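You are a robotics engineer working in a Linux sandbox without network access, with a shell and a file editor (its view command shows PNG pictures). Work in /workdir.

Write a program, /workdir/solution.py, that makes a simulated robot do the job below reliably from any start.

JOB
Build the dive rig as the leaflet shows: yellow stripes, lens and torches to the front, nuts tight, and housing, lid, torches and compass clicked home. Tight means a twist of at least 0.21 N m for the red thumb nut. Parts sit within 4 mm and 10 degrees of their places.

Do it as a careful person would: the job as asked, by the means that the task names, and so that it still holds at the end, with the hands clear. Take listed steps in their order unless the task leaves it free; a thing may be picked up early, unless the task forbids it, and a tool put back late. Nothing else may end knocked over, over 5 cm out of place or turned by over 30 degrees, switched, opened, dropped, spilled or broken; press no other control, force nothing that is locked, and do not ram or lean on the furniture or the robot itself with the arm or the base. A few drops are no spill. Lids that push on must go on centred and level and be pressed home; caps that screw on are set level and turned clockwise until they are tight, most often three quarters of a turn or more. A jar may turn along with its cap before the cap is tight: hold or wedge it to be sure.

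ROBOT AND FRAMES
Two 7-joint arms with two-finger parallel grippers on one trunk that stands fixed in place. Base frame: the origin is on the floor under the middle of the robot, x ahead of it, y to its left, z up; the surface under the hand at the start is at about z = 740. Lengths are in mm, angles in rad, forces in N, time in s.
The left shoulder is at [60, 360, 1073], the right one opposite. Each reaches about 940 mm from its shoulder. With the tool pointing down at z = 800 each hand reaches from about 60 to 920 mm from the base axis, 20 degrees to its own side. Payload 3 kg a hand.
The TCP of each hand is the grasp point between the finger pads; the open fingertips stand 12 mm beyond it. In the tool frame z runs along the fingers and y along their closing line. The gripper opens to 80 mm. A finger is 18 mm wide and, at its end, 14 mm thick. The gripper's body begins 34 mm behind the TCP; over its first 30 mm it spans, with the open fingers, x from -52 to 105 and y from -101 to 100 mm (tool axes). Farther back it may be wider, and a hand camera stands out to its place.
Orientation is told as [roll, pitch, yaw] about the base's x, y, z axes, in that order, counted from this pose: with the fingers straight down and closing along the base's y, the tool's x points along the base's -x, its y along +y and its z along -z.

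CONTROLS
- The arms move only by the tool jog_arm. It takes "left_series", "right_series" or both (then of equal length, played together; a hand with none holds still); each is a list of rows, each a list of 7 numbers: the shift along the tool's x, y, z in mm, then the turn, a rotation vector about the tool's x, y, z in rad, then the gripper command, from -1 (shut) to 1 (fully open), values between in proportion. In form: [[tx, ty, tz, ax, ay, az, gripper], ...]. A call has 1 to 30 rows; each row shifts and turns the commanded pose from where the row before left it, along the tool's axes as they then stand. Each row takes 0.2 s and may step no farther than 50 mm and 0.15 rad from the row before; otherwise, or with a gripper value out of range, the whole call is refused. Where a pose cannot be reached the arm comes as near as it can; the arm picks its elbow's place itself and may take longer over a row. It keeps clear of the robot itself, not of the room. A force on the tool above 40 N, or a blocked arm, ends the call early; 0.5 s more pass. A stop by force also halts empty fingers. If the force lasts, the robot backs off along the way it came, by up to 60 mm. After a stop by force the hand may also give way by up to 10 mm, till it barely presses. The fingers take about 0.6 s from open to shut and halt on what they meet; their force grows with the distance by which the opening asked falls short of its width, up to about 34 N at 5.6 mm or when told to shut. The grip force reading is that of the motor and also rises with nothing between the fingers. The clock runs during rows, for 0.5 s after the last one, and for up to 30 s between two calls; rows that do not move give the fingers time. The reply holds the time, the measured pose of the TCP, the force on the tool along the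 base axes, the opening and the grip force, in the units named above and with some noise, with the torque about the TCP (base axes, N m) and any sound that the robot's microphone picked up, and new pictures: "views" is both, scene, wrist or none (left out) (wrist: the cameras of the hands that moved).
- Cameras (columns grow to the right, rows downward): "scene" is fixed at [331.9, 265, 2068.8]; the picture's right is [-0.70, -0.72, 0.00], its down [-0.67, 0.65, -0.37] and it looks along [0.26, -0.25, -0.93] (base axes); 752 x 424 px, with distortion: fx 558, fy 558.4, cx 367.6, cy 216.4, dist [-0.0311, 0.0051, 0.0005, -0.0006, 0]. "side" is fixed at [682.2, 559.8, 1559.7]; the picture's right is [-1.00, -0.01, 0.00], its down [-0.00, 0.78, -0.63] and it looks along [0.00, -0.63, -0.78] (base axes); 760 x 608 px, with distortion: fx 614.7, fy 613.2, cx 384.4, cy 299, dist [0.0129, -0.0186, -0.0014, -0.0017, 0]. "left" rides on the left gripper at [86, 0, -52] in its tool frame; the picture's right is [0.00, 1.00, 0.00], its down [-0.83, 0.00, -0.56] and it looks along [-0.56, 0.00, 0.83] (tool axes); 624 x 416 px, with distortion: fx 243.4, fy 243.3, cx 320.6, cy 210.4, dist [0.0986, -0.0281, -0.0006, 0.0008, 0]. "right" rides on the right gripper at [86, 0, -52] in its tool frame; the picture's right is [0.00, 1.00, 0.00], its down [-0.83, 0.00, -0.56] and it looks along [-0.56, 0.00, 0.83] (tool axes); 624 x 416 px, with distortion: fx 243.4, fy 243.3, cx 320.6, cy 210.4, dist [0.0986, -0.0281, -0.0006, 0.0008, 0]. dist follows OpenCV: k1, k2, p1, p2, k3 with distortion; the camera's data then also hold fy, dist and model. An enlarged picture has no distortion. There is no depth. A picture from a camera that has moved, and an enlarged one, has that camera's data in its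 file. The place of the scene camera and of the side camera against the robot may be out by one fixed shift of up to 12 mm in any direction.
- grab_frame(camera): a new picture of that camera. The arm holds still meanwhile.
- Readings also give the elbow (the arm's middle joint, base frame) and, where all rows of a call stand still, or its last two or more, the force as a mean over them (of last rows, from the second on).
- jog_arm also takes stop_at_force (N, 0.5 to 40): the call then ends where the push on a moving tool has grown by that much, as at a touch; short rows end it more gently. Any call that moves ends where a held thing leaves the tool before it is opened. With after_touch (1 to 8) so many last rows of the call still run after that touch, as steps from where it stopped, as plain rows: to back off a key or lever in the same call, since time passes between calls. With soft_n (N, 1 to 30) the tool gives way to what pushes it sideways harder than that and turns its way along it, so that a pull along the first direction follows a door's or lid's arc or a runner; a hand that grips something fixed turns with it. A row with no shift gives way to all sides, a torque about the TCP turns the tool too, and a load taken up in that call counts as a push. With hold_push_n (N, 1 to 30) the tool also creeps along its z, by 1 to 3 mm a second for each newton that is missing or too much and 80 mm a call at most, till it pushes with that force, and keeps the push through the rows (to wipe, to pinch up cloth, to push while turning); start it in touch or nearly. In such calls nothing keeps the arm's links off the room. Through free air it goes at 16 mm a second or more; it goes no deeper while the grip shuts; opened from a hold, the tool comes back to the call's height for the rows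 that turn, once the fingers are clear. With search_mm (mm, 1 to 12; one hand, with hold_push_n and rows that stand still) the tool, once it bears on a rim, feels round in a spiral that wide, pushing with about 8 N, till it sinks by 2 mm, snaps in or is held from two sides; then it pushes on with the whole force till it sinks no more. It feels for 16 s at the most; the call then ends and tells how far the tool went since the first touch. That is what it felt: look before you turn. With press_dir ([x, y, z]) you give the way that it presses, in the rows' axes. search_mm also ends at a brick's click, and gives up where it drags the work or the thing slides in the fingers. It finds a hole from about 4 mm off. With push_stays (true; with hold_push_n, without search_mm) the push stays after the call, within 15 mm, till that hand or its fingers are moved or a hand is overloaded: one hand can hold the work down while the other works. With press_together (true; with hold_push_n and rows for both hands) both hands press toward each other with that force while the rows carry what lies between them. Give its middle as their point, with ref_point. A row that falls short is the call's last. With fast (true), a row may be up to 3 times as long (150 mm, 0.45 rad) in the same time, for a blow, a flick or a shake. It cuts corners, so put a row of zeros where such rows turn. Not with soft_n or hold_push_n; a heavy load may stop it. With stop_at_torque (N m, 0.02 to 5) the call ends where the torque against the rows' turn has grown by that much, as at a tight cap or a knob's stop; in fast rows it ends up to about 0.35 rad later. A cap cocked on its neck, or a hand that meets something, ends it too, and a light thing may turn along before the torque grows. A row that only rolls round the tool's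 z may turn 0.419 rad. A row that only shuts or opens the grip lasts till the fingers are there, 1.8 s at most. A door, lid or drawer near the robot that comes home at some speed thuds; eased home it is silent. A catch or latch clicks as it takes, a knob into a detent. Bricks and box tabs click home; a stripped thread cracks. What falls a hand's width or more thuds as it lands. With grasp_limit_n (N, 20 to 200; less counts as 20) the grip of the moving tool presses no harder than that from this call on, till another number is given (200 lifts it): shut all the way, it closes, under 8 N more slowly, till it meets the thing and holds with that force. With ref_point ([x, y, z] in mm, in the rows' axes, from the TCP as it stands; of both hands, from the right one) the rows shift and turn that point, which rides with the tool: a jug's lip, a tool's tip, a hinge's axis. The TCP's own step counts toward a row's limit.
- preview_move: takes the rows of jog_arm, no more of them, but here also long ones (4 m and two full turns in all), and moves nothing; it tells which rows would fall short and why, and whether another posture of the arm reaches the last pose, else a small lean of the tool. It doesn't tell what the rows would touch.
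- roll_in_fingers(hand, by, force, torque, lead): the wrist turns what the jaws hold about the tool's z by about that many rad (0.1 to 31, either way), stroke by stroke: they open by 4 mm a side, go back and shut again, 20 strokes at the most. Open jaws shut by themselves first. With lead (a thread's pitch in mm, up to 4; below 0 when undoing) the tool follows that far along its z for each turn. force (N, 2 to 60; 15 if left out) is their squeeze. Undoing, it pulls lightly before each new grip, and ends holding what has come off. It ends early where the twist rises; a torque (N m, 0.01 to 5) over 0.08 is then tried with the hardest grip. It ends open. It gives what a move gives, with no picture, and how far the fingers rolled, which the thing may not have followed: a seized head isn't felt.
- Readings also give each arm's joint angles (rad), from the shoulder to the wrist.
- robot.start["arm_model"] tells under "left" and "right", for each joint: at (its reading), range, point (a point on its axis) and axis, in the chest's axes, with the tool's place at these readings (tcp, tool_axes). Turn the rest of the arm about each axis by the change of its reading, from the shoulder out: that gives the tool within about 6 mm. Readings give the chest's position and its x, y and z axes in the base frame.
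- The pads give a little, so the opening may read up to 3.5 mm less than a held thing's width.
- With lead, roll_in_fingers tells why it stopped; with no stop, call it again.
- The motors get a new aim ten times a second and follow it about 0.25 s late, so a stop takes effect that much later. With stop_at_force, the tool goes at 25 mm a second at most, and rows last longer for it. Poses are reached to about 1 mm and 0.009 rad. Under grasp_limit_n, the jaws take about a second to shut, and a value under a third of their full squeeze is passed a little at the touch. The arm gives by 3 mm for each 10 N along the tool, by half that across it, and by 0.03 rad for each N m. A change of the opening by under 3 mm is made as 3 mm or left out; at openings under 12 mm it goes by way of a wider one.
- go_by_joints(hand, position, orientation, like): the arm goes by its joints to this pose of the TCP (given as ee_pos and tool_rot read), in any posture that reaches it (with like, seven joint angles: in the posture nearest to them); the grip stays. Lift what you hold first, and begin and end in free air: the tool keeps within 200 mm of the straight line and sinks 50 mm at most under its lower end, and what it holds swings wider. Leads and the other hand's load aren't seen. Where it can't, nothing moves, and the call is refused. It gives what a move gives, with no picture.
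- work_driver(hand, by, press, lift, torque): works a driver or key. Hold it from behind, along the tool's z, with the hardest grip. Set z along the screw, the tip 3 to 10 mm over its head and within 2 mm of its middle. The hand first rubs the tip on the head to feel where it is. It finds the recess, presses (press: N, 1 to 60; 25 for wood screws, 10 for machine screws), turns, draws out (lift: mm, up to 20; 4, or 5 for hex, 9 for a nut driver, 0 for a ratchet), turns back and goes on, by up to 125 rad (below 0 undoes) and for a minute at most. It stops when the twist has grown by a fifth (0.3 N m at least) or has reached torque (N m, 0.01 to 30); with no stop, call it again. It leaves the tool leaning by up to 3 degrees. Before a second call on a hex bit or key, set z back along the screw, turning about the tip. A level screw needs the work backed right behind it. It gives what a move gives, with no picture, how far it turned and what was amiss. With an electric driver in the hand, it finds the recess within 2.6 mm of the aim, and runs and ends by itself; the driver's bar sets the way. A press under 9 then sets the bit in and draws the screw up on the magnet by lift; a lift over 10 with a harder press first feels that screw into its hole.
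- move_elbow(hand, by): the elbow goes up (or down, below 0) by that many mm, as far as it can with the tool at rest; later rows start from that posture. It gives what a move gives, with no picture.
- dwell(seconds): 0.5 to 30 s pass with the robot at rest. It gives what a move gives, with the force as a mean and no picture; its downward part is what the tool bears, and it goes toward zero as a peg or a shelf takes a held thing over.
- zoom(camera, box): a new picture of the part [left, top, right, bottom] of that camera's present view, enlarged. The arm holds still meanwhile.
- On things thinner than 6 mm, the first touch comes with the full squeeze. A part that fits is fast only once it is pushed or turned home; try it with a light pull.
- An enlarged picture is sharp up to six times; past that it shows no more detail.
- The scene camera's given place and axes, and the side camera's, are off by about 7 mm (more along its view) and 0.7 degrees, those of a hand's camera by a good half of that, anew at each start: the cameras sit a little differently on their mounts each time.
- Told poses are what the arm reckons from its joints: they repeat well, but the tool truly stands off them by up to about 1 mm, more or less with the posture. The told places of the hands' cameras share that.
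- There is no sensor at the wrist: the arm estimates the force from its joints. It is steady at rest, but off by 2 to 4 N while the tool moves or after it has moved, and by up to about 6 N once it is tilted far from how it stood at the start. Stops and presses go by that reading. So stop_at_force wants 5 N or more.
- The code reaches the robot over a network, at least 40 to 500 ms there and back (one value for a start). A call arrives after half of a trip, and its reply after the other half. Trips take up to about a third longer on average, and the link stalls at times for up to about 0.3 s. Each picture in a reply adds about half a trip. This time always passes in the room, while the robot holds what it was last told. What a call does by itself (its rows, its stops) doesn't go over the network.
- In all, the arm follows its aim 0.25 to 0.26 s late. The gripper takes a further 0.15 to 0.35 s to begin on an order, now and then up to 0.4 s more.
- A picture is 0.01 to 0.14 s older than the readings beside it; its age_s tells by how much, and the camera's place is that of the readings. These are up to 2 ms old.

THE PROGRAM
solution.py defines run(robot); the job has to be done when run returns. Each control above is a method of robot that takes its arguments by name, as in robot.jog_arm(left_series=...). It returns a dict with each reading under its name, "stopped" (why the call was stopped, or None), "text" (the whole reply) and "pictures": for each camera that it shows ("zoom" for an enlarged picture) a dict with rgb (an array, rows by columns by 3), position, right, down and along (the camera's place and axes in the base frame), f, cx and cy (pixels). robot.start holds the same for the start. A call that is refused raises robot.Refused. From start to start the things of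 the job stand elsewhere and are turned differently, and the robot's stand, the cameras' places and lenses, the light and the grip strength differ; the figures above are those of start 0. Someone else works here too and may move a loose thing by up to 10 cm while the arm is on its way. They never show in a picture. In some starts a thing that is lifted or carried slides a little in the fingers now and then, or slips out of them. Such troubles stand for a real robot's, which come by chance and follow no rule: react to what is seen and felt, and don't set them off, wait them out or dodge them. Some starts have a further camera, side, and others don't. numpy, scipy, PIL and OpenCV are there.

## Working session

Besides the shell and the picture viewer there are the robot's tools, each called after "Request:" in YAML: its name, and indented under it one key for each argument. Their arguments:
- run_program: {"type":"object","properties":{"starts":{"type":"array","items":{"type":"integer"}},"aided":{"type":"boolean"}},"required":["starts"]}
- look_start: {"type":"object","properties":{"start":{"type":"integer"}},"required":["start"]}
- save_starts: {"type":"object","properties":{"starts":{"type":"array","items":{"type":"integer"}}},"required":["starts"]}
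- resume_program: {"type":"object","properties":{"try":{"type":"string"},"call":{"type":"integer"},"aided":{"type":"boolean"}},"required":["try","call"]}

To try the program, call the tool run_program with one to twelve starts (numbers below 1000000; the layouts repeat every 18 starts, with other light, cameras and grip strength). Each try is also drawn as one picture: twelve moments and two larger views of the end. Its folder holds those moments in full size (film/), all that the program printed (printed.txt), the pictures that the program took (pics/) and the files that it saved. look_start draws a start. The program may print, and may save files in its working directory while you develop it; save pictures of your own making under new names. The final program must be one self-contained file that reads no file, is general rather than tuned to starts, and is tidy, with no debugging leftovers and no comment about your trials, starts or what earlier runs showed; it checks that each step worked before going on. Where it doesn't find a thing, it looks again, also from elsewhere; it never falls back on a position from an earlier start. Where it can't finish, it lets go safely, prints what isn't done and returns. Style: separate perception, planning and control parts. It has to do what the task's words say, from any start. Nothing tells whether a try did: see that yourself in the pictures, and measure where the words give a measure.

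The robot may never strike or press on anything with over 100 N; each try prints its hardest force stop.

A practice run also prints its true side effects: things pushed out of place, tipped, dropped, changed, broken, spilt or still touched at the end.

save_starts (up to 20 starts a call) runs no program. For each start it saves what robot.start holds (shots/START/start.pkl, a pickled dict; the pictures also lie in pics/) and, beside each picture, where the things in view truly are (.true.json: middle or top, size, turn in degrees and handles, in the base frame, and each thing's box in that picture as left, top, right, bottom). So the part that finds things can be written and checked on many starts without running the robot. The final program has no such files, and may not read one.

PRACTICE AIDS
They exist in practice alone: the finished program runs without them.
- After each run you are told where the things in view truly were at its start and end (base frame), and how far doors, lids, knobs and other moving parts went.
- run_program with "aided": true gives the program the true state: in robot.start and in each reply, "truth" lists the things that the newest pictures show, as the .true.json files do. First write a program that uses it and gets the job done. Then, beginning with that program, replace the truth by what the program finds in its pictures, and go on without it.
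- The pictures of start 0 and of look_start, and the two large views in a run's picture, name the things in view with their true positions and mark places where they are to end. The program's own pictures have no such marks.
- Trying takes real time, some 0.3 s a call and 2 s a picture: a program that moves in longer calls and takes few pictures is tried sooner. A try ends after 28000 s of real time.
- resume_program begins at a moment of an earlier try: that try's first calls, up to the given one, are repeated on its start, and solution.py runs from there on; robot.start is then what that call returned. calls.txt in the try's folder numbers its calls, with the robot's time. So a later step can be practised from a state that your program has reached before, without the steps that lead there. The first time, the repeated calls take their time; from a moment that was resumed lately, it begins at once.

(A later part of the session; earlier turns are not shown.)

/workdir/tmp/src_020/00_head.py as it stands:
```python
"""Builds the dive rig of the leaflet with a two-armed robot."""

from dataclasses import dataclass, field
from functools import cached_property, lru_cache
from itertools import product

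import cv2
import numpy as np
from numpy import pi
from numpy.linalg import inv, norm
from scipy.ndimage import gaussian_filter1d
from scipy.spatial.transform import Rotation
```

```bash
cd /workdir; ls; wc -l src/*.py; ls tmp | head -100
```

```text
pics
runs
shots
solution.py
src
start0
tmp
    13 src/00_head.py
    81 src/10_geometry.py
   153 src/20_shapes.py
    79 src/21_parts.py
    75 src/22_hand.py
    48 src/23_kinds.py
   218 src/30_view.py
   135 src/31_fit.py
   125 src/32_find.py
   103 src/32z_tumble.py
   312 src/33_scene.py
   169 src/40_reach.py
   338 src/41_grasps.py
    42 src/42_steps.py
   185 src/50_arm.py
   525 src/60_job.py
  2601 total
a.txt
b.txt
ba.pkl
base_exp.py
build.py
cal0.pkl
cal0b.pkl
dev.py
dims.py
e1.py
e2.py
e3.py
e4.py
e5.py
ed.py
exp2.py
fallen.pkl
fx.pkl
hooks.py
m1.png
m2.png
mont.py
scene0.pkl
scene1.pkl
scene11.pkl
scene12.pkl
scene14.pkl
scene16.pkl
scene17.pkl
scene2.pkl
scene4.pkl
scene8.pkl
scene9.pkl
src_017
src_019
src_020
t1.py
t10.py
t11.py
t12.py
t13.py
t14.py
t15.py
t16.py
t17.py
t18.py
t19.py
t2.py
t20.py
t21.py
t22.py
t23.py
t24.py
t25.py
t26.py
t27.py
t28.py
t29.py
t3.py
t30.py
t31.py
t32.py
t33.py
t34.py
t35.py
t36.py
t37.py
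t38.py
t39.py
t4.py
t5.py
t6.py
t7.py
t8.py
t9.py
tr.sh
truth.py
v.py
x_drops.py
x_once.py
```

```bash
cd /workdir; cat src/00_head.py src/10_geometry.py src/20_shapes.py src/21_parts.py src/22_hand.py src/23_kinds.py
```

```text
"""Builds the dive rig of the leaflet with a two-armed robot."""

from contextlib import suppress
from dataclasses import dataclass, field, replace
from functools import cached_property, lru_cache
from itertools import product

import cv2
import numpy as np
from numpy import pi
from numpy.linalg import inv, norm
from scipy.ndimage import gaussian_filter1d, grey_dilation
from scipy.spatial.transform import Rotation
# ----------------------------------------------------------------------------
# Geometry: poses are 4 x 4 matrices, lengths are mm
# ----------------------------------------------------------------------------

UP = np.array([0.0, 0.0, 1.0])
TOOL_DOWN = np.diag([-1.0, 1.0, -1.0, 1.0])


def pose(x=0.0, y=0.0, z=0.0, yaw=0.0, pitch=0.0, roll=0.0):
    T = np.eye(4)
    T[:3, :3] = Rotation.from_euler("xyz", [roll, pitch, yaw]).as_matrix()
    T[:3, 3] = x, y, z
    return T


def twist(step):
    """The pose for a shift (first three numbers) and a rotation vector."""
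    T = np.eye(4)
    T[:3, :3] = cv2.Rodrigues(np.array(step[3:6], float))[0]
    T[:3, 3] = step[:3]
    return T


def apply(T, points):
    return np.asarray(points, float) @ T[:3, :3].T + T[:3, 3]


def shifted(T, by):
    out = T.copy()
    out[:3, 3] += by
    return out


def raised(T, by):
    return shifted(T, by * UP)


def placed(T, position):
    out = T.copy()
    out[:3, 3] = position
    return out


def nudged(T, step):
    """T shifted, and turned about its own origin, along the outer axes."""
    return placed(twist(step) @ T, T[:3, 3] + step[:3])


def turn_between(A, B):
    """The rotation vector, in the outer axes, that turns A into B."""
    return Rotation.from_matrix(B[:3, :3] @ A[:3, :3].T).as_rotvec()


def blend(A, B, share):
    return nudged(A, share * np.r_[B[:3, 3] - A[:3, 3], turn_between(A, B)])


def gap_between(A, B):
    return float(norm(A[:3, 3] - B[:3, 3]))


def heading(T):
    return float(np.arctan2(T[1, 0], T[0, 0]))


def lean(T):
    return float(np.arccos(np.clip(T[2, 2], -1, 1)))


def wrap(angle):
    return (angle + pi) % (2 * pi) - pi


def unit(v):
    return v / np.maximum(norm(v, axis=-1, keepdims=True), 1e-9)


def box_distance(points, centre, half):
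    """Signed distance from points to an upright box."""
    d = np.abs(points - centre) - half
    return norm(np.maximum(d, 0), axis=-1) + np.minimum(d.max(axis=-1), 0)
# ----------------------------------------------------------------------------
# Shapes: every thing is a union of profiles swept round a rectangle
# ----------------------------------------------------------------------------

COLOURS = ("any", "clear", "steel", "white", "black", "blue", "yellow", "red",
           "orange", "teal", "beige")
ANY, CLEAR, STEEL, WHITE, BLACK, BLUE, YELLOW, RED, ORANGE, TEAL, BEIGE = range(11)


@dataclass
class Solid:
    """A profile of (radius, height) points, swept round a rectangle's outline.

    The profile runs up the outer wall. With a core of zero the solid is round.
    ends is "caps", "loop" (a tube) or "hole" (a pocket in another solid).
    """
    colour: object
    profile: list
    core: tuple = (0.0, 0.0)
    at: np.ndarray = field(default_factory=pose)
    ends: str = "caps"


def slab(colour, size, z, corner=0.3, bevel=0.0, at=None):
    """A block from height z[0] to z[1] with round corners and bevelled rims."""
    low, high = z
    profile = [(corner, low), (corner, high)]
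    if bevel:
        profile = [(corner - bevel, low), (corner, low + bevel),
                   (corner, high - bevel), (corner - bevel, high)]
    return Solid(colour, profile, (size[0] / 2 - corner, size[1] / 2 - corner),
                 pose() if at is None else at)


def outline(core, radius, steps=8):
    """The corners of a rounded rectangle, and the outward way of each side."""
    corner = max(radius, 0.0)
    half = np.maximum(np.array(core) + radius - corner, 0.0)
    angle = (np.arange(4)[:, None] + np.linspace(0, 1, steps + 1)) * pi / 2
    signs = np.repeat([[1, 1], [-1, 1], [-1, -1], [1, -1]], steps + 1, axis=0)
    angle = angle.ravel()
    points = signs * half + corner * np.c_[np.cos(angle), np.sin(angle)]
    middle = (angle + np.r_[angle[1:], 2 * pi]) / 2
    return points, np.c_[np.cos(middle), np.sin(middle)]


def along_ring(points, spacing):
    """Evenly spaced points on a closed line, with the side each lies on."""
    sides = np.roll(points, -1, axis=0) - points
    ends = np.r_[0, np.cumsum(norm(sides, axis=1))]
    count = max(int(round(ends[-1] / spacing)), 8)
    s = (np.arange(count) + 0.5) * ends[-1] / count
    side = np.clip(np.searchsorted(ends, s) - 1, 0, len(points) - 1)
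    return points[side] + unit(sides[side]) * (s - ends[side])[:, None], side


class Shape:
    """Sample points of a thing's edges and surface, and its triangles."""

    def __init__(self, solids, spacing=2.0):
        self.solids = solids
        edges, surface, triangles = [], [], []
        for number, solid in enumerate(solids):
            self._sweep(number, solid, spacing, edges, surface, triangles)
        (self.edge, self.tangent, self.left, self.right, self.edge_colours,
         self.crease, self.tag) = (np.concatenate(c) for c in zip(*edges))
        self.surface, self.normal, self.colour = (np.concatenate(c) for c in zip(*surface))
        self.triangles, self.facing, self.paint = (np.concatenate(c) for c in zip(*triangles))
        self.low, self.high = self.edge.min(axis=0), self.edge.max(axis=0)
        self.middle = (self.low + self.high) / 2
        self.radius = float(norm(self.edge - self.middle, axis=1).max())
        self.levers = np.array([norm(np.delete(self.edge - self.middle, k, 1), axis=1).max() for k in range(3)])
        self.skin = np.concatenate([self.edge, self.surface])
        self.shell = np.concatenate([self.edge[self.crease], self.surface])
        self._drop_covered_surface()

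    @staticmethod
    def _sweep(number, solid, spacing, edges, surface, triangles):
        profile = [tuple(map(float, p)) for p in solid.profile]
        inner = -min(solid.core)
        if solid.ends == "caps":
            profile = [(inner, profile[0][1])] + profile + [(inner, profile[-1][1])]
        elif solid.ends == "loop":
            profile = profile + profile[:1]
        else:
            profile = [(profile[0][0] + 0.3, profile[0][1])] + profile
        count = len(profile) - 1
        colours = np.broadcast_to(solid.colour, count)
        R = solid.at[:3, :3]
        way = outline(solid.core, 1.0)[1]

        def ring(radius, z):
            flat = outline(solid.core, radius)[0]
            return apply(solid.at, np.c_[flat, np.full(len(flat), z)])

        def add_edges(points, tangent, left, right, pair, crease, index):
            n = len(points)
            edges.append((points, unit(tangent), left, right, np.tile(pair, (n, 1)),
                          np.full(n, crease), np.tile([number, index], (n, 1))))

        rings = [ring(*p) for p in profile]
        steps = np.diff(profile, axis=0)
        flat = unit(np.c_[steps[:, 1], -steps[:, 0]])
        normals = [np.c_[way * n[0], np.full(len(way), n[1])] @ R.T for n in flat]
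        for j in range(count):
            a, b, length = rings[j], rings[j + 1], norm(steps[j])
            a2, b2 = np.roll(a, -1, axis=0), np.roll(b, -1, axis=0)
            if solid.ends != "hole":
                faces = np.concatenate([np.stack([a, a2, b2], 1), np.stack([a, b2, b], 1)])
                keep = norm(np.cross(faces[:, 1] - faces[:, 0], faces[:, 2] - faces[:, 0]), axis=1) > 1e-6
                triangles.append((faces[keep], np.tile(normals[j], (2, 1))[keep],
                                  np.full(keep.sum(), colours[j])))
                rows = max(int(round(length / (1.6 * spacing))), int(length > 1.8))
                for share in (np.arange(rows) + 0.5) / max(rows, 1):
                    points, side = along_ring(ring(*(profile[j] + share * steps[j])), 1.6 * spacing)
                    surface.append((points, normals[j][side], np.full(len(side), colours[j])))
                rows = int(round(length / spacing)) if abs(flat[j, 0]) > 0.3 else 0
                for share in (np.arange(rows) + 0.5) / max(rows, 1):
                    add_edges(a + share * (b - a), b - a, np.roll(normals[j], 1, axis=0),
                              normals[j], [colours[j]] * 2, False, -1)
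            if j > 0 or solid.ends == "loop":
                crease = flat[j] @ flat[j - 1] < 0.9 or colours[j] != colours[j - 1]
                points, side = along_ring(a, spacing)
                add_edges(points, (a2 - a)[side], normals[j][side], normals[j - 1][side],
                          [colours[j], colours[j - 1]], crease, j - (solid.ends != "loop"))

    def _drop_covered_surface(self):
        """Leave out surface points that lie under a stripe or in another solid."""
        keep = np.ones(len(self.surface), bool)
        for solid in self.solids:
            radius, z = np.array(solid.profile, float).T
            if solid.ends == "loop":
                continue
            local = apply(inv(solid.at), self.surface + 0.05 * self.normal)
            out = box_distance(local[:, :2], 0, np.array(solid.core)) - radius.min()
            top = z.max() + (0.5 if solid.ends == "hole" else 0)
            keep &= ~((out < 0) & (local[:, 2] > z.min()) & (local[:, 2] < top))
        self.surface, self.normal, self.colour = self.surface[keep], self.normal[keep], self.colour[keep]


class Wire:
    """Straight edges, each a (start, end, colour to its right), seen from one side."""

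    def __init__(self, lines, facing):
        counts = [max(int(norm(b - a) / 0.8), 4) for a, b, _ in lines]
        self.edge = np.concatenate([np.linspace(a, b, n) for (a, b, _), n in zip(lines, counts)])
        self.tangent = np.repeat([unit(b - a) for a, b, _ in lines], counts, axis=0)
        self.edge_colours = np.repeat([(ANY, colour) for _, _, colour in lines], counts, axis=0)
        self.left = self.right = np.tile(facing, (len(self.edge), 1))
        self.crease = np.ones(len(self.edge), bool)
        self.surface = self.normal = self.facing = np.zeros((0, 3))
        self.triangles, self.paint = np.zeros((0, 3, 3)), np.zeros(0, int)
        self.colour, self.middle, self.radius = np.zeros(0, int), np.zeros(3), 0.0


# The things of the job. Each stands on z = 0, its length along x, its front to -y.

TABLE = 740.0
TRAY_FLOOR = 4.0
POST, PIN, SOCKET = 92.0, 46.0, 134.0
FORWARD = pose(roll=pi / 2)


def both(x):
    return pose(-x), pose(x)


def tube(colour, outer, inner, height, bevel):
    return Solid(colour, [(outer - bevel, 0), (outer, bevel), (outer, height - bevel),
                          (outer - bevel, height), (inner, height), (inner, 0)], ends="loop")


def hole(radius, top, bottom, at=pose(), core=(0.0, 0.0)):
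    return Solid(ANY, [(radius + 0.8, top), (radius, top - 0.8), (radius, bottom)], core, at, "hole")


def tray(length, depth):
    return Solid(BEIGE, [(7, 0), (7, 10), (4.5, 10), (4.5, TRAY_FLOOR)], (length / 2 - 7, depth / 2 - 7))


SOLIDS = {
    "base": [
        slab(BLUE, (240, 76), (0.5, 12), 14.5, 0.6),
        slab(YELLOW, (200, 6), (11.9, 12.2), 2, at=pose(y=-33)),
        Solid(BLACK, [(5, 12), (5, 19), (4, 20), (2, 20), (0.8, 18.5), (0.8, 12)], (38, 19),
              pose(y=4), "loop"),
        *[Solid(STEEL, [(5, 12), (5, 115.5), (4, 116.5), (4, 130), (3, 131.2)], at=T) for T in both(POST)]],
    "housing": [
        Solid(CLEAR, [(5, 0), (5, 37.4), (4.4, 38), (1.5, 38), (0.6, 37.2), (0.6, 4)], (33, 14), ends="loop"),
        *[slab(BLACK, (8.8, 9.2), (10.3, 35.8), at=T @ pose(y=-23.6)) for T in both(22.5)],
        slab(BLACK, (36.2, 9.2), (10.3, 12.7), at=pose(y=-23.6)),
        *[slab(BLACK, (1, 12), (22, 37), 0.2, at=T) for T in both(37.6)]],
    "camera": [
        slab(WHITE, (64, 26), (0, 44), 5.3, 1.2),
        slab(RED, (10, 8), (43.9, 44.3), 3.4, at=pose(20)),
        slab(BLACK, (25.8, 25.8), (12.9, 13.3), 4, at=pose(z=24) @ FORWARD),
        slab(BLACK, (52, 31), (-13.2, -12.9), at=pose(z=22.5) @ FORWARD)],
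    "lid": [slab(TEAL, (76, 38), (0, 16), 5.4, 1.2), hole(0.6, 0, -12, pose(roll=pi), (33, 14))],
    "filter": [slab(ORANGE, (44, 40), (-2, 2), 4, at=pose(z=20) @ FORWARD)],
    "weight": [tube(STEEL, 23, 5.7, 12, 1)],
    "grip": [tube(BLACK, 14.8, 5.9, 84, 1.0)],
    "bar": [
        slab(BLUE, (296, 35.8), (0, 8), 5, 0.7),
        slab(YELLOW, (280, 3.6), (7.9, 8.2), 1, at=pose(y=-15.2)),
        slab(YELLOW, (280, 4.2), (17.8, 18.1), 1, at=pose(z=4) @ FORWARD),
        *[Solid(STEEL, [(4, 8), (4, 33.5), (2.5, 35)], at=T) for T in both(PIN)],
        *[hole(5.8, 8, 0, T) for T in both(POST)],
        *[hole(1, 8, 0, T, (4.7, 4.7)) for T in both(SOCKET)],
        hole(12, 8, 3)],
    "nut": [Solid(RED, [(9.6, 0), (9.6, 3), (14.9, 5), (14.9, 14.8), (13.9, 16), (4.2, 16), (4.2, 0)],
                  ends="loop")],
    "compass": [
        Solid([BLACK] * 6 + [WHITE], [(10.5, 0), (10.5, 5), (14.9, 5), (14.9, 18), (13.9, 19), (12, 19)]),
        slab(RED, (2.4, 10), (18.9, 19.2), at=pose(y=5)),
        slab(BLACK, (2.4, 10), (18.9, 19.2), at=pose(y=-5))],
    "float": [tube(YELLOW, 17.9, 4.7, 44, 3)],
    "torch": [
        Solid([BLACK] * 5 + [RED, BLACK, BLACK, BLACK, STEEL, ANY],
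              [(12.8, -28), (14.9, -26), (14.9, 9), (17.9, 14), (17.9, 17), (17.9, 22), (17.9, 27),
               (16.9, 28), (15, 28), (5, 28)], at=pose(z=44) @ FORWARD),
        Solid(BLACK, [(10.8, 8), (10.8, 12), (6.8, 15), (6.8, 30)]),
        slab(STEEL, (10, 10), (0, 8))],
    "first tray": [
        tray(228, 288),
        slab(WHITE, (62, 22), (4, 16), 2, at=pose(62, -87)),
        *[Solid(WHITE, [(3.5, 4), (3.5, 20), (2, 21.5)], at=pose(x, 105)) for x in (-56, 0)]],
    "second tray": [
        tray(228, 298),
        slab(WHITE, (116, 36), (4, 16), 3, at=pose(-38, 97)),
        *[slab(WHITE, (52, 10), (4, 14), at=pose(72, y)) for y in (71, -69)]],
    "leaflet": [slab(WHITE, (421, 3), (0, 297), at=pose(roll=-0.5))],
}


# The hand, in the tool frame.

CAMERA_MOUNT = pose(86.4, 0, -52, yaw=pi / 2, roll=-0.5975)

# Edges of the pad and of the link of one finger, with y from the pad's face.
FINGER_EDGES = np.array([
    [[8.64, 1.57, 10.30], [8.74, 8.37, 10.36]], [[9.49, 9.35, 8.54], [9.60, 9.35, -4.76]],
    [[7.85, 7.93, -5.84], [-6.15, 7.91, -5.87]], [[-7.88, 7.42, -5.49], [-7.77, 0.93, -5.37]],
    [[-8.24, 0.17, -4.47], [-8.46, 0.16, 0.18]], [[9.74, 16.33, -7.01], [11.12, 27.14, -25.54]],
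    [[9.84, 8.91, -7.50], [10.80, 16.09, -19.86]], [[-8.28, 8.72, -7.16], [-9.02, 14.29, -16.92]]])
PAD_EDGES = 5


def finger_wire(opening):
    lines = []
    for number, (a, b) in enumerate(FINGER_EDGES + [0, opening / 2, 0]):
        colour = BLACK if number < PAD_EDGES else ANY
        lines += [(a, b, colour), (b * [1, -1, 1], a * [1, -1, 1], colour)]
    return Wire(lines, [1.0, 0.0, -1.0])


def finger_solids(opening):
    """Pad, link and carrier of both fingers."""
    solids = []
    for side in (pose(), pose(yaw=pi)):
        face = side @ pose(y=opening / 2)
        solids += [slab(ANY, (18.4, 14.6), (-4.8, 12), at=face @ pose(y=7.1)),
                   slab(ANY, (19, 8), (-26, 1), at=face @ pose(y=11.7, z=-3.5, roll=0.535)),
                   slab(ANY, (20, 16), (-36, -21), at=face @ pose(y=23))]
    return solids


@lru_cache(maxsize=None)
def finger_shape(opening):
    return Shape(finger_solids(opening), spacing=20)


# Palm, its thick middle, plug, camera, the camera's bracket, flange and wrist.
HAND_SOLIDS = [
    slab(ANY, (40, 203), (-100, -34), 8), slab(ANY, (64, 130), (-110, -62), 25),
    slab(ANY, (34, 38), (-82, -42), at=pose(-35)), slab(ANY, (35, 28), (-72, -34), at=pose(87.5)),
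    slab(ANY, (70, 28), (-110, -58), at=pose(50)), slab(ANY, (96, 96), (-170, -110), 48),
    slab(ANY, (120, 120), (-280, -170), 60)]


@lru_cache(maxsize=None)
def hand_points():
    return np.concatenate([Shape(HAND_SOLIDS[:5], 3.2).shell, Shape(HAND_SOLIDS[5:], 5.0).shell])


@lru_cache(maxsize=None)
def finger_points(opening):
    return Shape(finger_solids(opening), 2.0).shell


@lru_cache(maxsize=None)
def hand_corners():
    """The points of the hand that stand out farthest ahead and sideways, each with a fourth number 1."""
    points = np.concatenate([hand_points(), finger_points(12)])
    ways = [[np.cos(a), np.sin(a), z] for a in np.arange(16) * pi / 8 for z in (-0.5, 0, 0.5, 1, 2, 4)]
    corners = points[np.unique((points @ np.transpose(ways)).argmax(axis=0))]
    return np.c_[corners, np.ones(len(corners))]


def distance_to(solids, points):
    """The least distance from points to solids of upright walls."""
    least = np.inf
    for solid in solids:
        radius, z = np.array(solid.profile, float).T
        local = apply(inv(solid.at), points)
        out = box_distance(local[:, :2], 0, np.array(solid.core)) - radius.max()
        least = min(least, box_distance(np.c_[out, local[:, 2]], [-1e3, z.mean()], [1e3, np.ptp(z) / 2]).min())
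    return least


@dataclass(eq=False)
class Kind:
    """A kind of thing: how many there are, and what it is known by.

    turns is the number of headings at which it looks the same (0: it is round);
    foot is its height over the tray's floor where a holder carries it; a thing
    that flips looks the same upside down.
    """
    name: str
    count: int
    key: int
    turns: int = 1
    foot: float = 0.0
    flips: bool = False

    @cached_property
    def shape(self):
        return Shape(SOLIDS[self.name], 2.0 if self.count else 4.0)

    @cached_property
    def headings(self):
        """The turns about its upright axis that leave it the same."""
        count = self.turns or 24
        return np.array([pose(yaw=2 * pi * k / count) for k in range(count)])

    @cached_property
    def symmetries(self):
        """All the turns that leave it the same."""
        flip = pose(z=self.shape.high[2], pitch=pi)
        return np.concatenate([self.headings, flip @ self.headings]) if self.flips else self.headings

    def is_at(self, T, goal, gap, angle):
        """Whether a thing at pose T is within this gap and angle of a goal."""
        return any(gap_between(T @ S, goal) < gap
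                   and (norm(turn_between(T @ S, goal)) if self.turns else lean(inv(goal) @ T @ S)) < angle
                   for S in self.symmetries)


KINDS = {kind.name: kind for kind in (
    Kind("first tray", 0, BEIGE), Kind("second tray", 0, BEIGE), Kind("leaflet", 0, WHITE),
    Kind("base", 1, BLUE), Kind("bar", 1, BLUE, foot=7), Kind("float", 2, YELLOW, 0, flips=True),
    Kind("nut", 2, RED, 0), Kind("lid", 1, TEAL, 2), Kind("filter", 1, ORANGE, 2, foot=2, flips=True),
    Kind("torch", 2, RED, foot=4), Kind("camera", 1, RED), Kind("grip", 2, BLACK, 0, flips=True),
    Kind("compass", 1, BLACK), Kind("housing", 1, BLACK), Kind("weight", 2, STEEL, 0, flips=True))}
```

```bash
cd /workdir; cat src/40_reach.py src/42_steps.py src/50_arm.py
```

```text
# ----------------------------------------------------------------------------
# Planning: what an arm reaches, and what the hand would touch
# ----------------------------------------------------------------------------

class Linkage:
    """An arm's joints, for telling which tool poses it reaches with the elbow up."""

    def __init__(self, model, chest):
        self.rest = np.array(model["at"])
        self.low, self.high = np.array(model["range"]).T
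        self.points = apply(chest, model["point"])
        self.axes = unit(np.array(model["axis"]) @ chest[:3, :3].T)
        self.tcp = apply(chest, model["tcp"])
        self.tool_axes = np.array(model["tool_axes"]) @ chest[:3, :3].T
        self.side = np.sign(self.points[0, 1])
        self.roll_sign = np.sign(self.axes[6] @ self.tool_axes[2])

    def _chain(self, angles):
        """The tool's place and axes, and each joint's axis and point, for many postures."""
        R, shift, axes, points = np.tile(np.eye(3), (len(angles), 1, 1)), 0.0, [], []
        for k, turn in enumerate((angles - self.rest).T):
            axes.append(R @ self.axes[k])
            points.append(R @ self.points[k] + shift)
            R = R @ Rotation.from_rotvec(turn[:, None] * self.axes[k]).as_matrix()
            shift = points[-1] - R @ self.points[k]
        return R @ self.tcp + shift, R @ self.tool_axes.T, np.stack(axes, 1), np.stack(points, 1)

    def postures(self, tools):
        """Joint angles for each tool pose, and by how many mm they miss it."""
        angles = np.tile(self.rest * [1, 1, 0, 1, 0, 1, 1], (len(tools), 1))
        freedom = np.array([1, 1, 0.15, 1, 1, 1, 0])
        for _ in range(22):
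            tcp, R, axes, points = self._chain(angles)
            miss = np.c_[tools[:, :3, 3] - tcp, 200 * (tools[:, :3, 2] - R[:, :, 2])]
            J = np.concatenate([np.cross(axes, tcp[:, None] - points),
                                200 * np.cross(axes, R[:, None, :, 2])], axis=2) * freedom[:, None]
            step = np.linalg.solve(J @ J.swapaxes(1, 2) + 100 * np.eye(7), J @ miss[..., None])[..., 0]
            angles = angles + freedom * step / np.maximum(np.abs(step).max(axis=1, keepdims=True) / 0.3, 1)
        roll = np.arctan2((tools[:, :3, 0] * R[:, :, 1]).sum(axis=1), (tools[:, :3, 0] * R[:, :, 0]).sum(axis=1))
        middle = (self.low[6] + self.high[6]) / 2
        angles[:, 6] = middle + wrap(angles[:, 6] + self.roll_sign * roll - middle)
        return angles, norm(miss, axis=1)

    def elbow(self, tool):
        return self._chain(self.postures(tool[None])[0])[3][0, 3]

    def balls(self, angles):
        """The middles of balls that take in the forearm and the wrist, which bulges to one side."""
        _, _, axes, points = self._chain(angles)
        back, aside = np.array([[0, 0], [0, 75], [70, 70], [140, 50], [210, 0], [280, 0], [384, 0]]).T[..., None]
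        return points[:, None, 5] + self.side * back * axes[:, None, 4] + aside * axes[:, None, 5]

    def strain(self, tools, relief):
        """A cost for each tool pose: 0 where it is easy, infinite where it is out of reach."""
        angles, miss = self.postures(tools)
        margin = np.minimum(angles - self.low, self.high - angles).min(axis=1)
        balls = self.balls(angles)
        beside = np.minimum(balls[..., 1].min(axis=1) - relief.BALL, (tools[:, 1] @ hand_corners().T).min(axis=1))
        room = np.minimum(beside - relief.wall, -relief.ball_lack(balls))
        across = -self.side * tools[:, 1, 3]
        cost = (2 * ramp(angles[:, 3], 1.1, 0.65) + 2 * ramp(margin, 0.5, 0.15) + ramp(across, -100, 200)
                + 2 * ramp(room, 60, 15))
        return np.where((miss < 1) & (angles[:, 3] > 0.65) & (margin > 0.15) & (across < 200) & (room > 15),
                        cost, np.inf)

    def roll_room(self, angles):
        """How far the tool can still turn about its own axis in the positive sense."""
        return self.high[6] - angles[6] if self.roll_sign > 0 else angles[6] - self.low[6]

    def turn_to(self, start, angles, goal):
        """The change of yaw from one tool pose to another that keeps the wrist in its range."""
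        bearing = [np.arctan2(*(T[:2, 3] - self.points[0, :2])[::-1]) for T in (start, goal)]
        wrist = self.postures(goal[None])[0][0, 6] - angles[6]
        likely = bearing[1] - bearing[0] + np.sign(self.axes[6, 2]) * wrist
        return likely + wrap(bearings(goal)[3] - bearings(start)[3] - likely)


def tool_at(x, y, z, yaw=0.0, pitch=0.0, roll=0.0):
    return pose(x, y, z, yaw, pitch, roll) @ TOOL_DOWN


def tilt(tools):
    """How far tools lean from pointing straight down."""
    return np.arccos(np.clip(-tools[..., 2, 2], -1, 1))


def bearings(tool):
    """A tool's place, its yaw if it were put upright, and the turns about x and y that lean it."""
    swing = unit(np.cross(-UP, tool[:3, 2])) * tilt(tool)
    return np.r_[tool[:3, 3], heading(twist(np.r_[0, 0, 0, -swing]) @ tool @ TOOL_DOWN), swing[:2]]


def from_bearings(numbers):
    return nudged(tool_at(*numbers[:4]), np.r_[0, 0, 0, numbers[4:], 0])


class Relief:
    """The height of what stands on the table, on a grid of millimetres.

    Each layer has a wider margin round things than the one before. The hand
    comes and goes straight up and down, so it is clear where it is above them.
    """
    CORNER, SIZE = np.array([150, -850]), np.array([1000, 1700])
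    CLUTTER, BALL = 85.0, 65.0

    def __init__(self, scene, but=(), closest=1.5):
        margins = (closest, 3, 6, 12)
        top = np.zeros(self.SIZE, np.float32)
        for shape, T in scene.bodies(but) + [f.body for f in scene.fixtures]:
            points = apply(T, shape.skin)
            points = points[points[:, 2] > TABLE + TRAY_FLOOR + 0.5]
            np.maximum.at(top, self.cells(points), points[:, 2])
        top = cv2.morphologyEx(top, cv2.MORPH_CLOSE, np.ones((5, 5), np.uint8))
        self.layers = []
        for before, margin in zip((0,) + margins, margins):
            width = 2 * (int(margin + 0.5) - int(before + 0.5)) + 1
            top = cv2.dilate(top, cv2.getStructuringElement(cv2.MORPH_ELLIPSE, (width, width)))
            self.layers.append(top + margin / 2)
        self.floor = np.full(self.SIZE, TABLE, np.float32)
        sides = []
        for tray in scene.fixtures[:2]:
            rim = apply(tray.pose, np.c_[outline(tray.kind.shape.high[:2], 0, 1)[0], np.zeros(8)])
            cv2.fillConvexPoly(self.floor, np.int32(self.cells(rim))[::-1].T.copy(), TABLE + TRAY_FLOOR)
            sides.extend(self.cells(rim)[1])
        for beyond in (np.s_[:, :min(sides) - 15], np.s_[:, max(sides) + 15:]):
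            for layer in self.layers[2:]:
                layer[beyond] = np.maximum(layer[beyond], TABLE + self.CLUTTER)
        self.wall = scene.table[0][1]

    @cached_property
    def ball_heights(self):
        """How low the middle of a ball can come, on a grid of centimetres."""
        coarse = np.maximum(self.layers[-1], TABLE).reshape(-1, 10, self.SIZE[1] // 10, 10).max(axis=(1, 3))
        rise = self.BALL ** 2 - 100.0 * (np.mgrid[-6:7, -6:7] ** 2).sum(axis=0)
        return grey_dilation(coarse, footprint=rise > 0, structure=np.sqrt(np.maximum(rise, 0)))

    def ball_lack(self, balls):
        """How far each row of balls would have to rise to be clear."""
        x, y = self.cells(balls.reshape(-1, 3))
        return (self.ball_heights[x // 10, y // 10].reshape(balls.shape[:2]) - balls[..., 2]).max(axis=1)

    def cells(self, points):
        return tuple(np.clip(np.rint(points[:, :2] - self.CORNER).astype(int), 0, self.SIZE - 1).T)

    def lack(self, points, over_floor):
        """For each layer, how far these points would have to rise to be clear."""
        cells = self.cells(points)
        floor = (self.floor[cells] + over_floor - points[:, 2]).max()
        return np.array([max((layer[cells] - points[:, 2]).max(), floor) for layer in self.layers])

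    def hand_lack(self, tool, opening):
        """The lack of the fingers and that of the rest of the hand."""
        return np.array([self.lack(apply(tool, finger_points(opening)), 1.0),
                         self.lack(apply(tool, hand_points()), 6.0)])

    @staticmethod
    def crowding(lack):
        """The cost of the margins that the hand does not keep."""
        weights = np.array([[np.inf, 2.0, 0.8, 0.3], [np.inf, 4.0, 1.5, 0.6]])
        return float(weights[lack > 1e-3].sum())

    def cruise(self, way, linkage, opening, load):
        """The least heights of the TCP at which arm, hand and load pass over things along a way."""
        points = np.concatenate([finger_points(opening)[::3], hand_points()[::2], load])
        lack = np.maximum([self.lack(apply(T, points), 15.0)[-1] for T in way],
                          self.ball_lack(linkage.balls(linkage.postures(way)[0])))
        return way[:, 2, 3] + lack + 12


# ----------------------------------------------------------------------------
# Planning: the steps of the leaflet
# ----------------------------------------------------------------------------

@dataclass(eq=False)
class Step:
    """A part's seat in the frame of the part that carries it.

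    entry is the height over the seat at which the two first meet; slide is how
    far the part may slide down by itself where the hand cannot follow; thread is
    how far it has to be screwed down; most_tilt is how far the tool may lean.
    """
    part: str
    carrier: str
    seat: np.ndarray
    entry: float
    slide: float = 0.0
    clicks: bool = False
    thread: float = 0.0
    hides_rig: bool = False
    most_tilt: float = 0.63

    def goals(self, seat):
        poses = seat @ KINDS[self.part].headings
        return Goals(poses, poses, self.slide, self.most_tilt)


STEPS = [
    Step("housing", "base", pose(y=4, z=12), 8, clicks=True),
    Step("camera", "housing", pose(z=4), 34, slide=16),
    Step("lid", "housing", pose(z=38), 10, clicks=True),
    Step("filter", "housing", pose(y=-23.5, z=13), 23, slide=19, most_tilt=0.9),
    *[Step("weight", "base", T @ pose(z=12), 119, slide=90) for T in both(POST)],
    *[Step("grip", "base", T @ pose(z=24), 107, slide=8) for T in both(POST)],
    Step("bar", "base", pose(z=108), 23, hides_rig=True),
    *[Step("nut", "base", T @ pose(z=116), 15, thread=7.5, most_tilt=0.05) for T in both(POST)],
    Step("compass", "bar", pose(z=3), 5, clicks=True),
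    *[Step("float", "bar", T @ pose(z=8), 27) for T in both(PIN)],
    *[Step("torch", "bar", T, 8, clicks=True) for T in both(SOCKET)],
]


# ----------------------------------------------------------------------------
# Control: one arm
# ----------------------------------------------------------------------------

class Trouble(Exception):
    """Something did not go as planned."""


class Link:
    """The robot and its newest readings."""

    def __init__(self, robot):
        self.robot, self.reading = robot, robot.start
        self.clicks = 0

    def call(self, control, **arguments):
        try:
            reply = getattr(self.robot, control)(**arguments)
        except self.robot.Refused as refusal:
            raise Trouble(f"{control} was refused: {refusal}") from None
        if "left_ee_pos" in reply:
            self.reading = reply
        self.clicks += any(line.startswith("heard") and ("snap" in line or "click" in line)
                           for line in reply["text"].splitlines())
        return reply


def eased(length, stride, ramp_rows=3):
    """Shares of a way, row by row, that start and end gently with no row over the stride."""
    for count in range(1, 1000):
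        steps = np.minimum(np.minimum(np.arange(count) + 1, count - np.arange(count)), ramp_rows)
        if steps.sum() * stride / ramp_rows >= length:
            return np.cumsum(steps) / steps.sum()


class Arm:
    """An arm with its gripper and its camera."""
    SHUT = 0.0
    FINGER_BOX = [135, 235, 505, 415]

    def __init__(self, link, side):
        self.link, self.side = link, side
        start = link.reading
        chest = pose(*start["chest position"])
        chest[:3, :3] = np.transpose(start["chest axes"])
        self.linkage = Linkage(start["arm_model"][side], chest)
        self.asked = float(WIDEST)
        self.mount, self.grey = CAMERA_MOUNT, None
        self.load = self.in_hand = self.held_width = None

    def read(self, name):
        return np.array(self.link.reading[f"{self.side}_{name}"])

    @property
    def tool(self):
        return tool_at(*self.read("ee_pos"), *self.read("tool_rot")[::-1])

    @property
    def width(self):
        return float(self.read("width"))

    @property
    def push(self):
        """The upward force on the tool."""
        return float(self.read("ft_force")[2])

    @property
    def holds(self):
        """Whether the fingers still have something between them."""
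        return self.width > max(self.held_width - 6, 1.0)

    def jog(self, steps, **options):
        """Play these shifts and turns, a row each. Tells why the arm stopped, if it did."""
        rows = [[*np.round(step, 5).tolist(), self.asked / 40 - 1] for step in steps]
        stopped = None
        while rows and not stopped:
            count = 30 if len(rows) <= 30 or len(rows) > 33 else 26
            stopped = self.link.call("jog_arm", **{f"{self.side}_series": rows[:count]}, **options)["stopped"]
            rows = rows[count:]
        self.carry_along()
        return stopped

    def follow(self, way, rest=1, **options):
        """Lead the tool through these poses."""
        moves = [inv(A) @ B for A, B in zip([self.tool] + way, way)] + [np.eye(4)] * rest
        return self.jog([np.r_[D[:3, 3], turn_between(np.eye(4), D)] for D in moves], **options)

    def roll(self, angle, stride=0.41, **options):
        """Turn the tool about its own axis; seen from above, a positive angle is clockwise."""
        turns = np.diff(np.r_[0, eased(abs(angle), stride, 2)]) * angle
        return self.jog([[0, 0, 0, 0, 0, turn] for turn in turns], **options)

    def carry_along(self):
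        if self.load:
            self.load.pose = self.tool @ self.in_hand

    def line(self, goal, start=None, stride=40.0):
        start = self.tool if start is None else start
        length = max(gap_between(start, goal), stride * norm(turn_between(start, goal)) / 0.1)
        return [blend(start, goal, share) for share in eased(length, stride)]

    def sweep(self, start, goal, stride):
        """A straight way, as a function of its share, on which the wrist turns within its range."""
        a, b = bearings(start), bearings(goal)
        b[3] = a[3] + self.linkage.turn_to(start, self.read("joint angles"), goal)
        length = max(norm(b[:3] - a[:3]), (abs(b[3] - a[3]) + norm(b[4:] - a[4:])) * stride / 0.135)
        return (lambda share: from_bearings(a + share * (b - a))), length

    def go(self, way):
        """Move through free air."""
        def arrived():
            return gap_between(self.tool, way[-1]) < 4 and norm(turn_between(self.tool, way[-1])) < 0.04

        stopped = self.follow(way)
        if not stopped and not arrived() and gap_between(self.tool, way[-1]) < 20:
            stopped = self.follow(self.line(way[-1]))
        if stopped or not arrived():
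            raise Trouble(f"the {self.side} arm did not get through ({stopped})")

    def lift_elbow(self):
        """Bring the elbow back over the arm if it has crept to one side."""
        off = self.linkage.elbow(self.tool) - self.read("elbow")
        if norm(off) > 70 and off[2] > 4:
            before = self.read("elbow")
            self.link.call("move_elbow", hand=self.side, by=float(off[2]))
            TRACE("elbow", before, off.round(), self.read("elbow"))

    def feel(self, goal, force=9.0, slow=0.0):
        """Move straight till a touch, slowly over the last bit. Tells whether it touched."""
        start, length = self.tool, gap_between(self.tool, goal)
        brisk = max(1 - slow / max(length, 0.1), 0.0)
        count = int(max(brisk * length / 8, norm(turn_between(start, goal)) / 0.03)) + 1
        shares = np.r_[np.linspace(0, brisk, count + 1)[1:] if brisk else [],
                       np.linspace(brisk, 1, int(min(slow, length) / 1.2) + 2)[1:] if slow else []]
        return bool(self.follow([blend(start, goal, share) for share in shares], stop_at_force=force))

    def feel_round(self, force=12.0, reach=3.0):
        """From a touch on a rim, feel round in a spiral for the opening and push down into it."""
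        self.follow([], rest=2, hold_push_n=force, search_mm=reach, press_dir=(-self.tool[2, :3]).round(4).tolist())

    def press(self, force, free):
        """Push down with this force over the free reading, then ease off."""
        self.feel(raised(self.tool, -0.55 * force), float(np.clip(force - self.push + free, 5, 40)), slow=20)
        TRACE("pressed", self.read("ft_force"), self.link.clicks)
        for _ in range(3):
            if self.push - free > 6:
                self.follow([raised(self.tool, 0.4 * (self.push - free))], rest=2)

    def set_fingers(self, opening):
        self.asked = float(np.clip(opening, self.SHUT, WIDEST))
        self.follow([], rest=2)

    def view(self, picture):
        view = View(picture, self.tool @ self.mount, self.grey)
        view.blockers = [(finger_shape(round(self.width)), self.tool)]
        return view

    def wide_view(self):
        return self.view(self.link.call("grab_frame", camera=self.side)["pictures"][self.side])

    def zoomed_view(self, box):
        return self.view(self.link.call("zoom", camera=self.side, box=box)["pictures"]["zoom"])

    def view_of(self, points):
        """An enlarged view that takes in these points."""
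        local = apply(inv(self.tool @ self.mount), points)
        uv = np.clip(local[:, :2] / np.maximum(local[:, 2:], 20) * 243 + [312, 208], 0, [624, 416])
        size = np.clip((np.ptp(uv, axis=0) / [3, 2]).max() * 1.1 + 15, 60, 208) * np.array([3, 2])
        corner = np.clip((uv.min(axis=0) + uv.max(axis=0) - size) / 2, 0, [624, 416] - size)
        return self.zoomed_view(np.r_[corner, corner + size].astype(int).tolist())

    def calibrate(self):
        """Learn how the camera sits and how it shows the table. Tells whether that worked."""
        shots = []
        for opening in (60, 20):
            self.set_fingers(opening)
            picture = self.link.call("zoom", camera=self.side, box=self.FINGER_BOX)["pictures"]["zoom"]
            shots.append((View(picture), (opening + self.width) / 2))
        self.set_fingers(WIDEST)
        self.grey = np.median(self.wide_view().rgb[20:110, 200:420], axis=(0, 1))
        mount = camera_mount(shots)
        self.mount = self.mount if mount is None else mount
        return mount is not None
```

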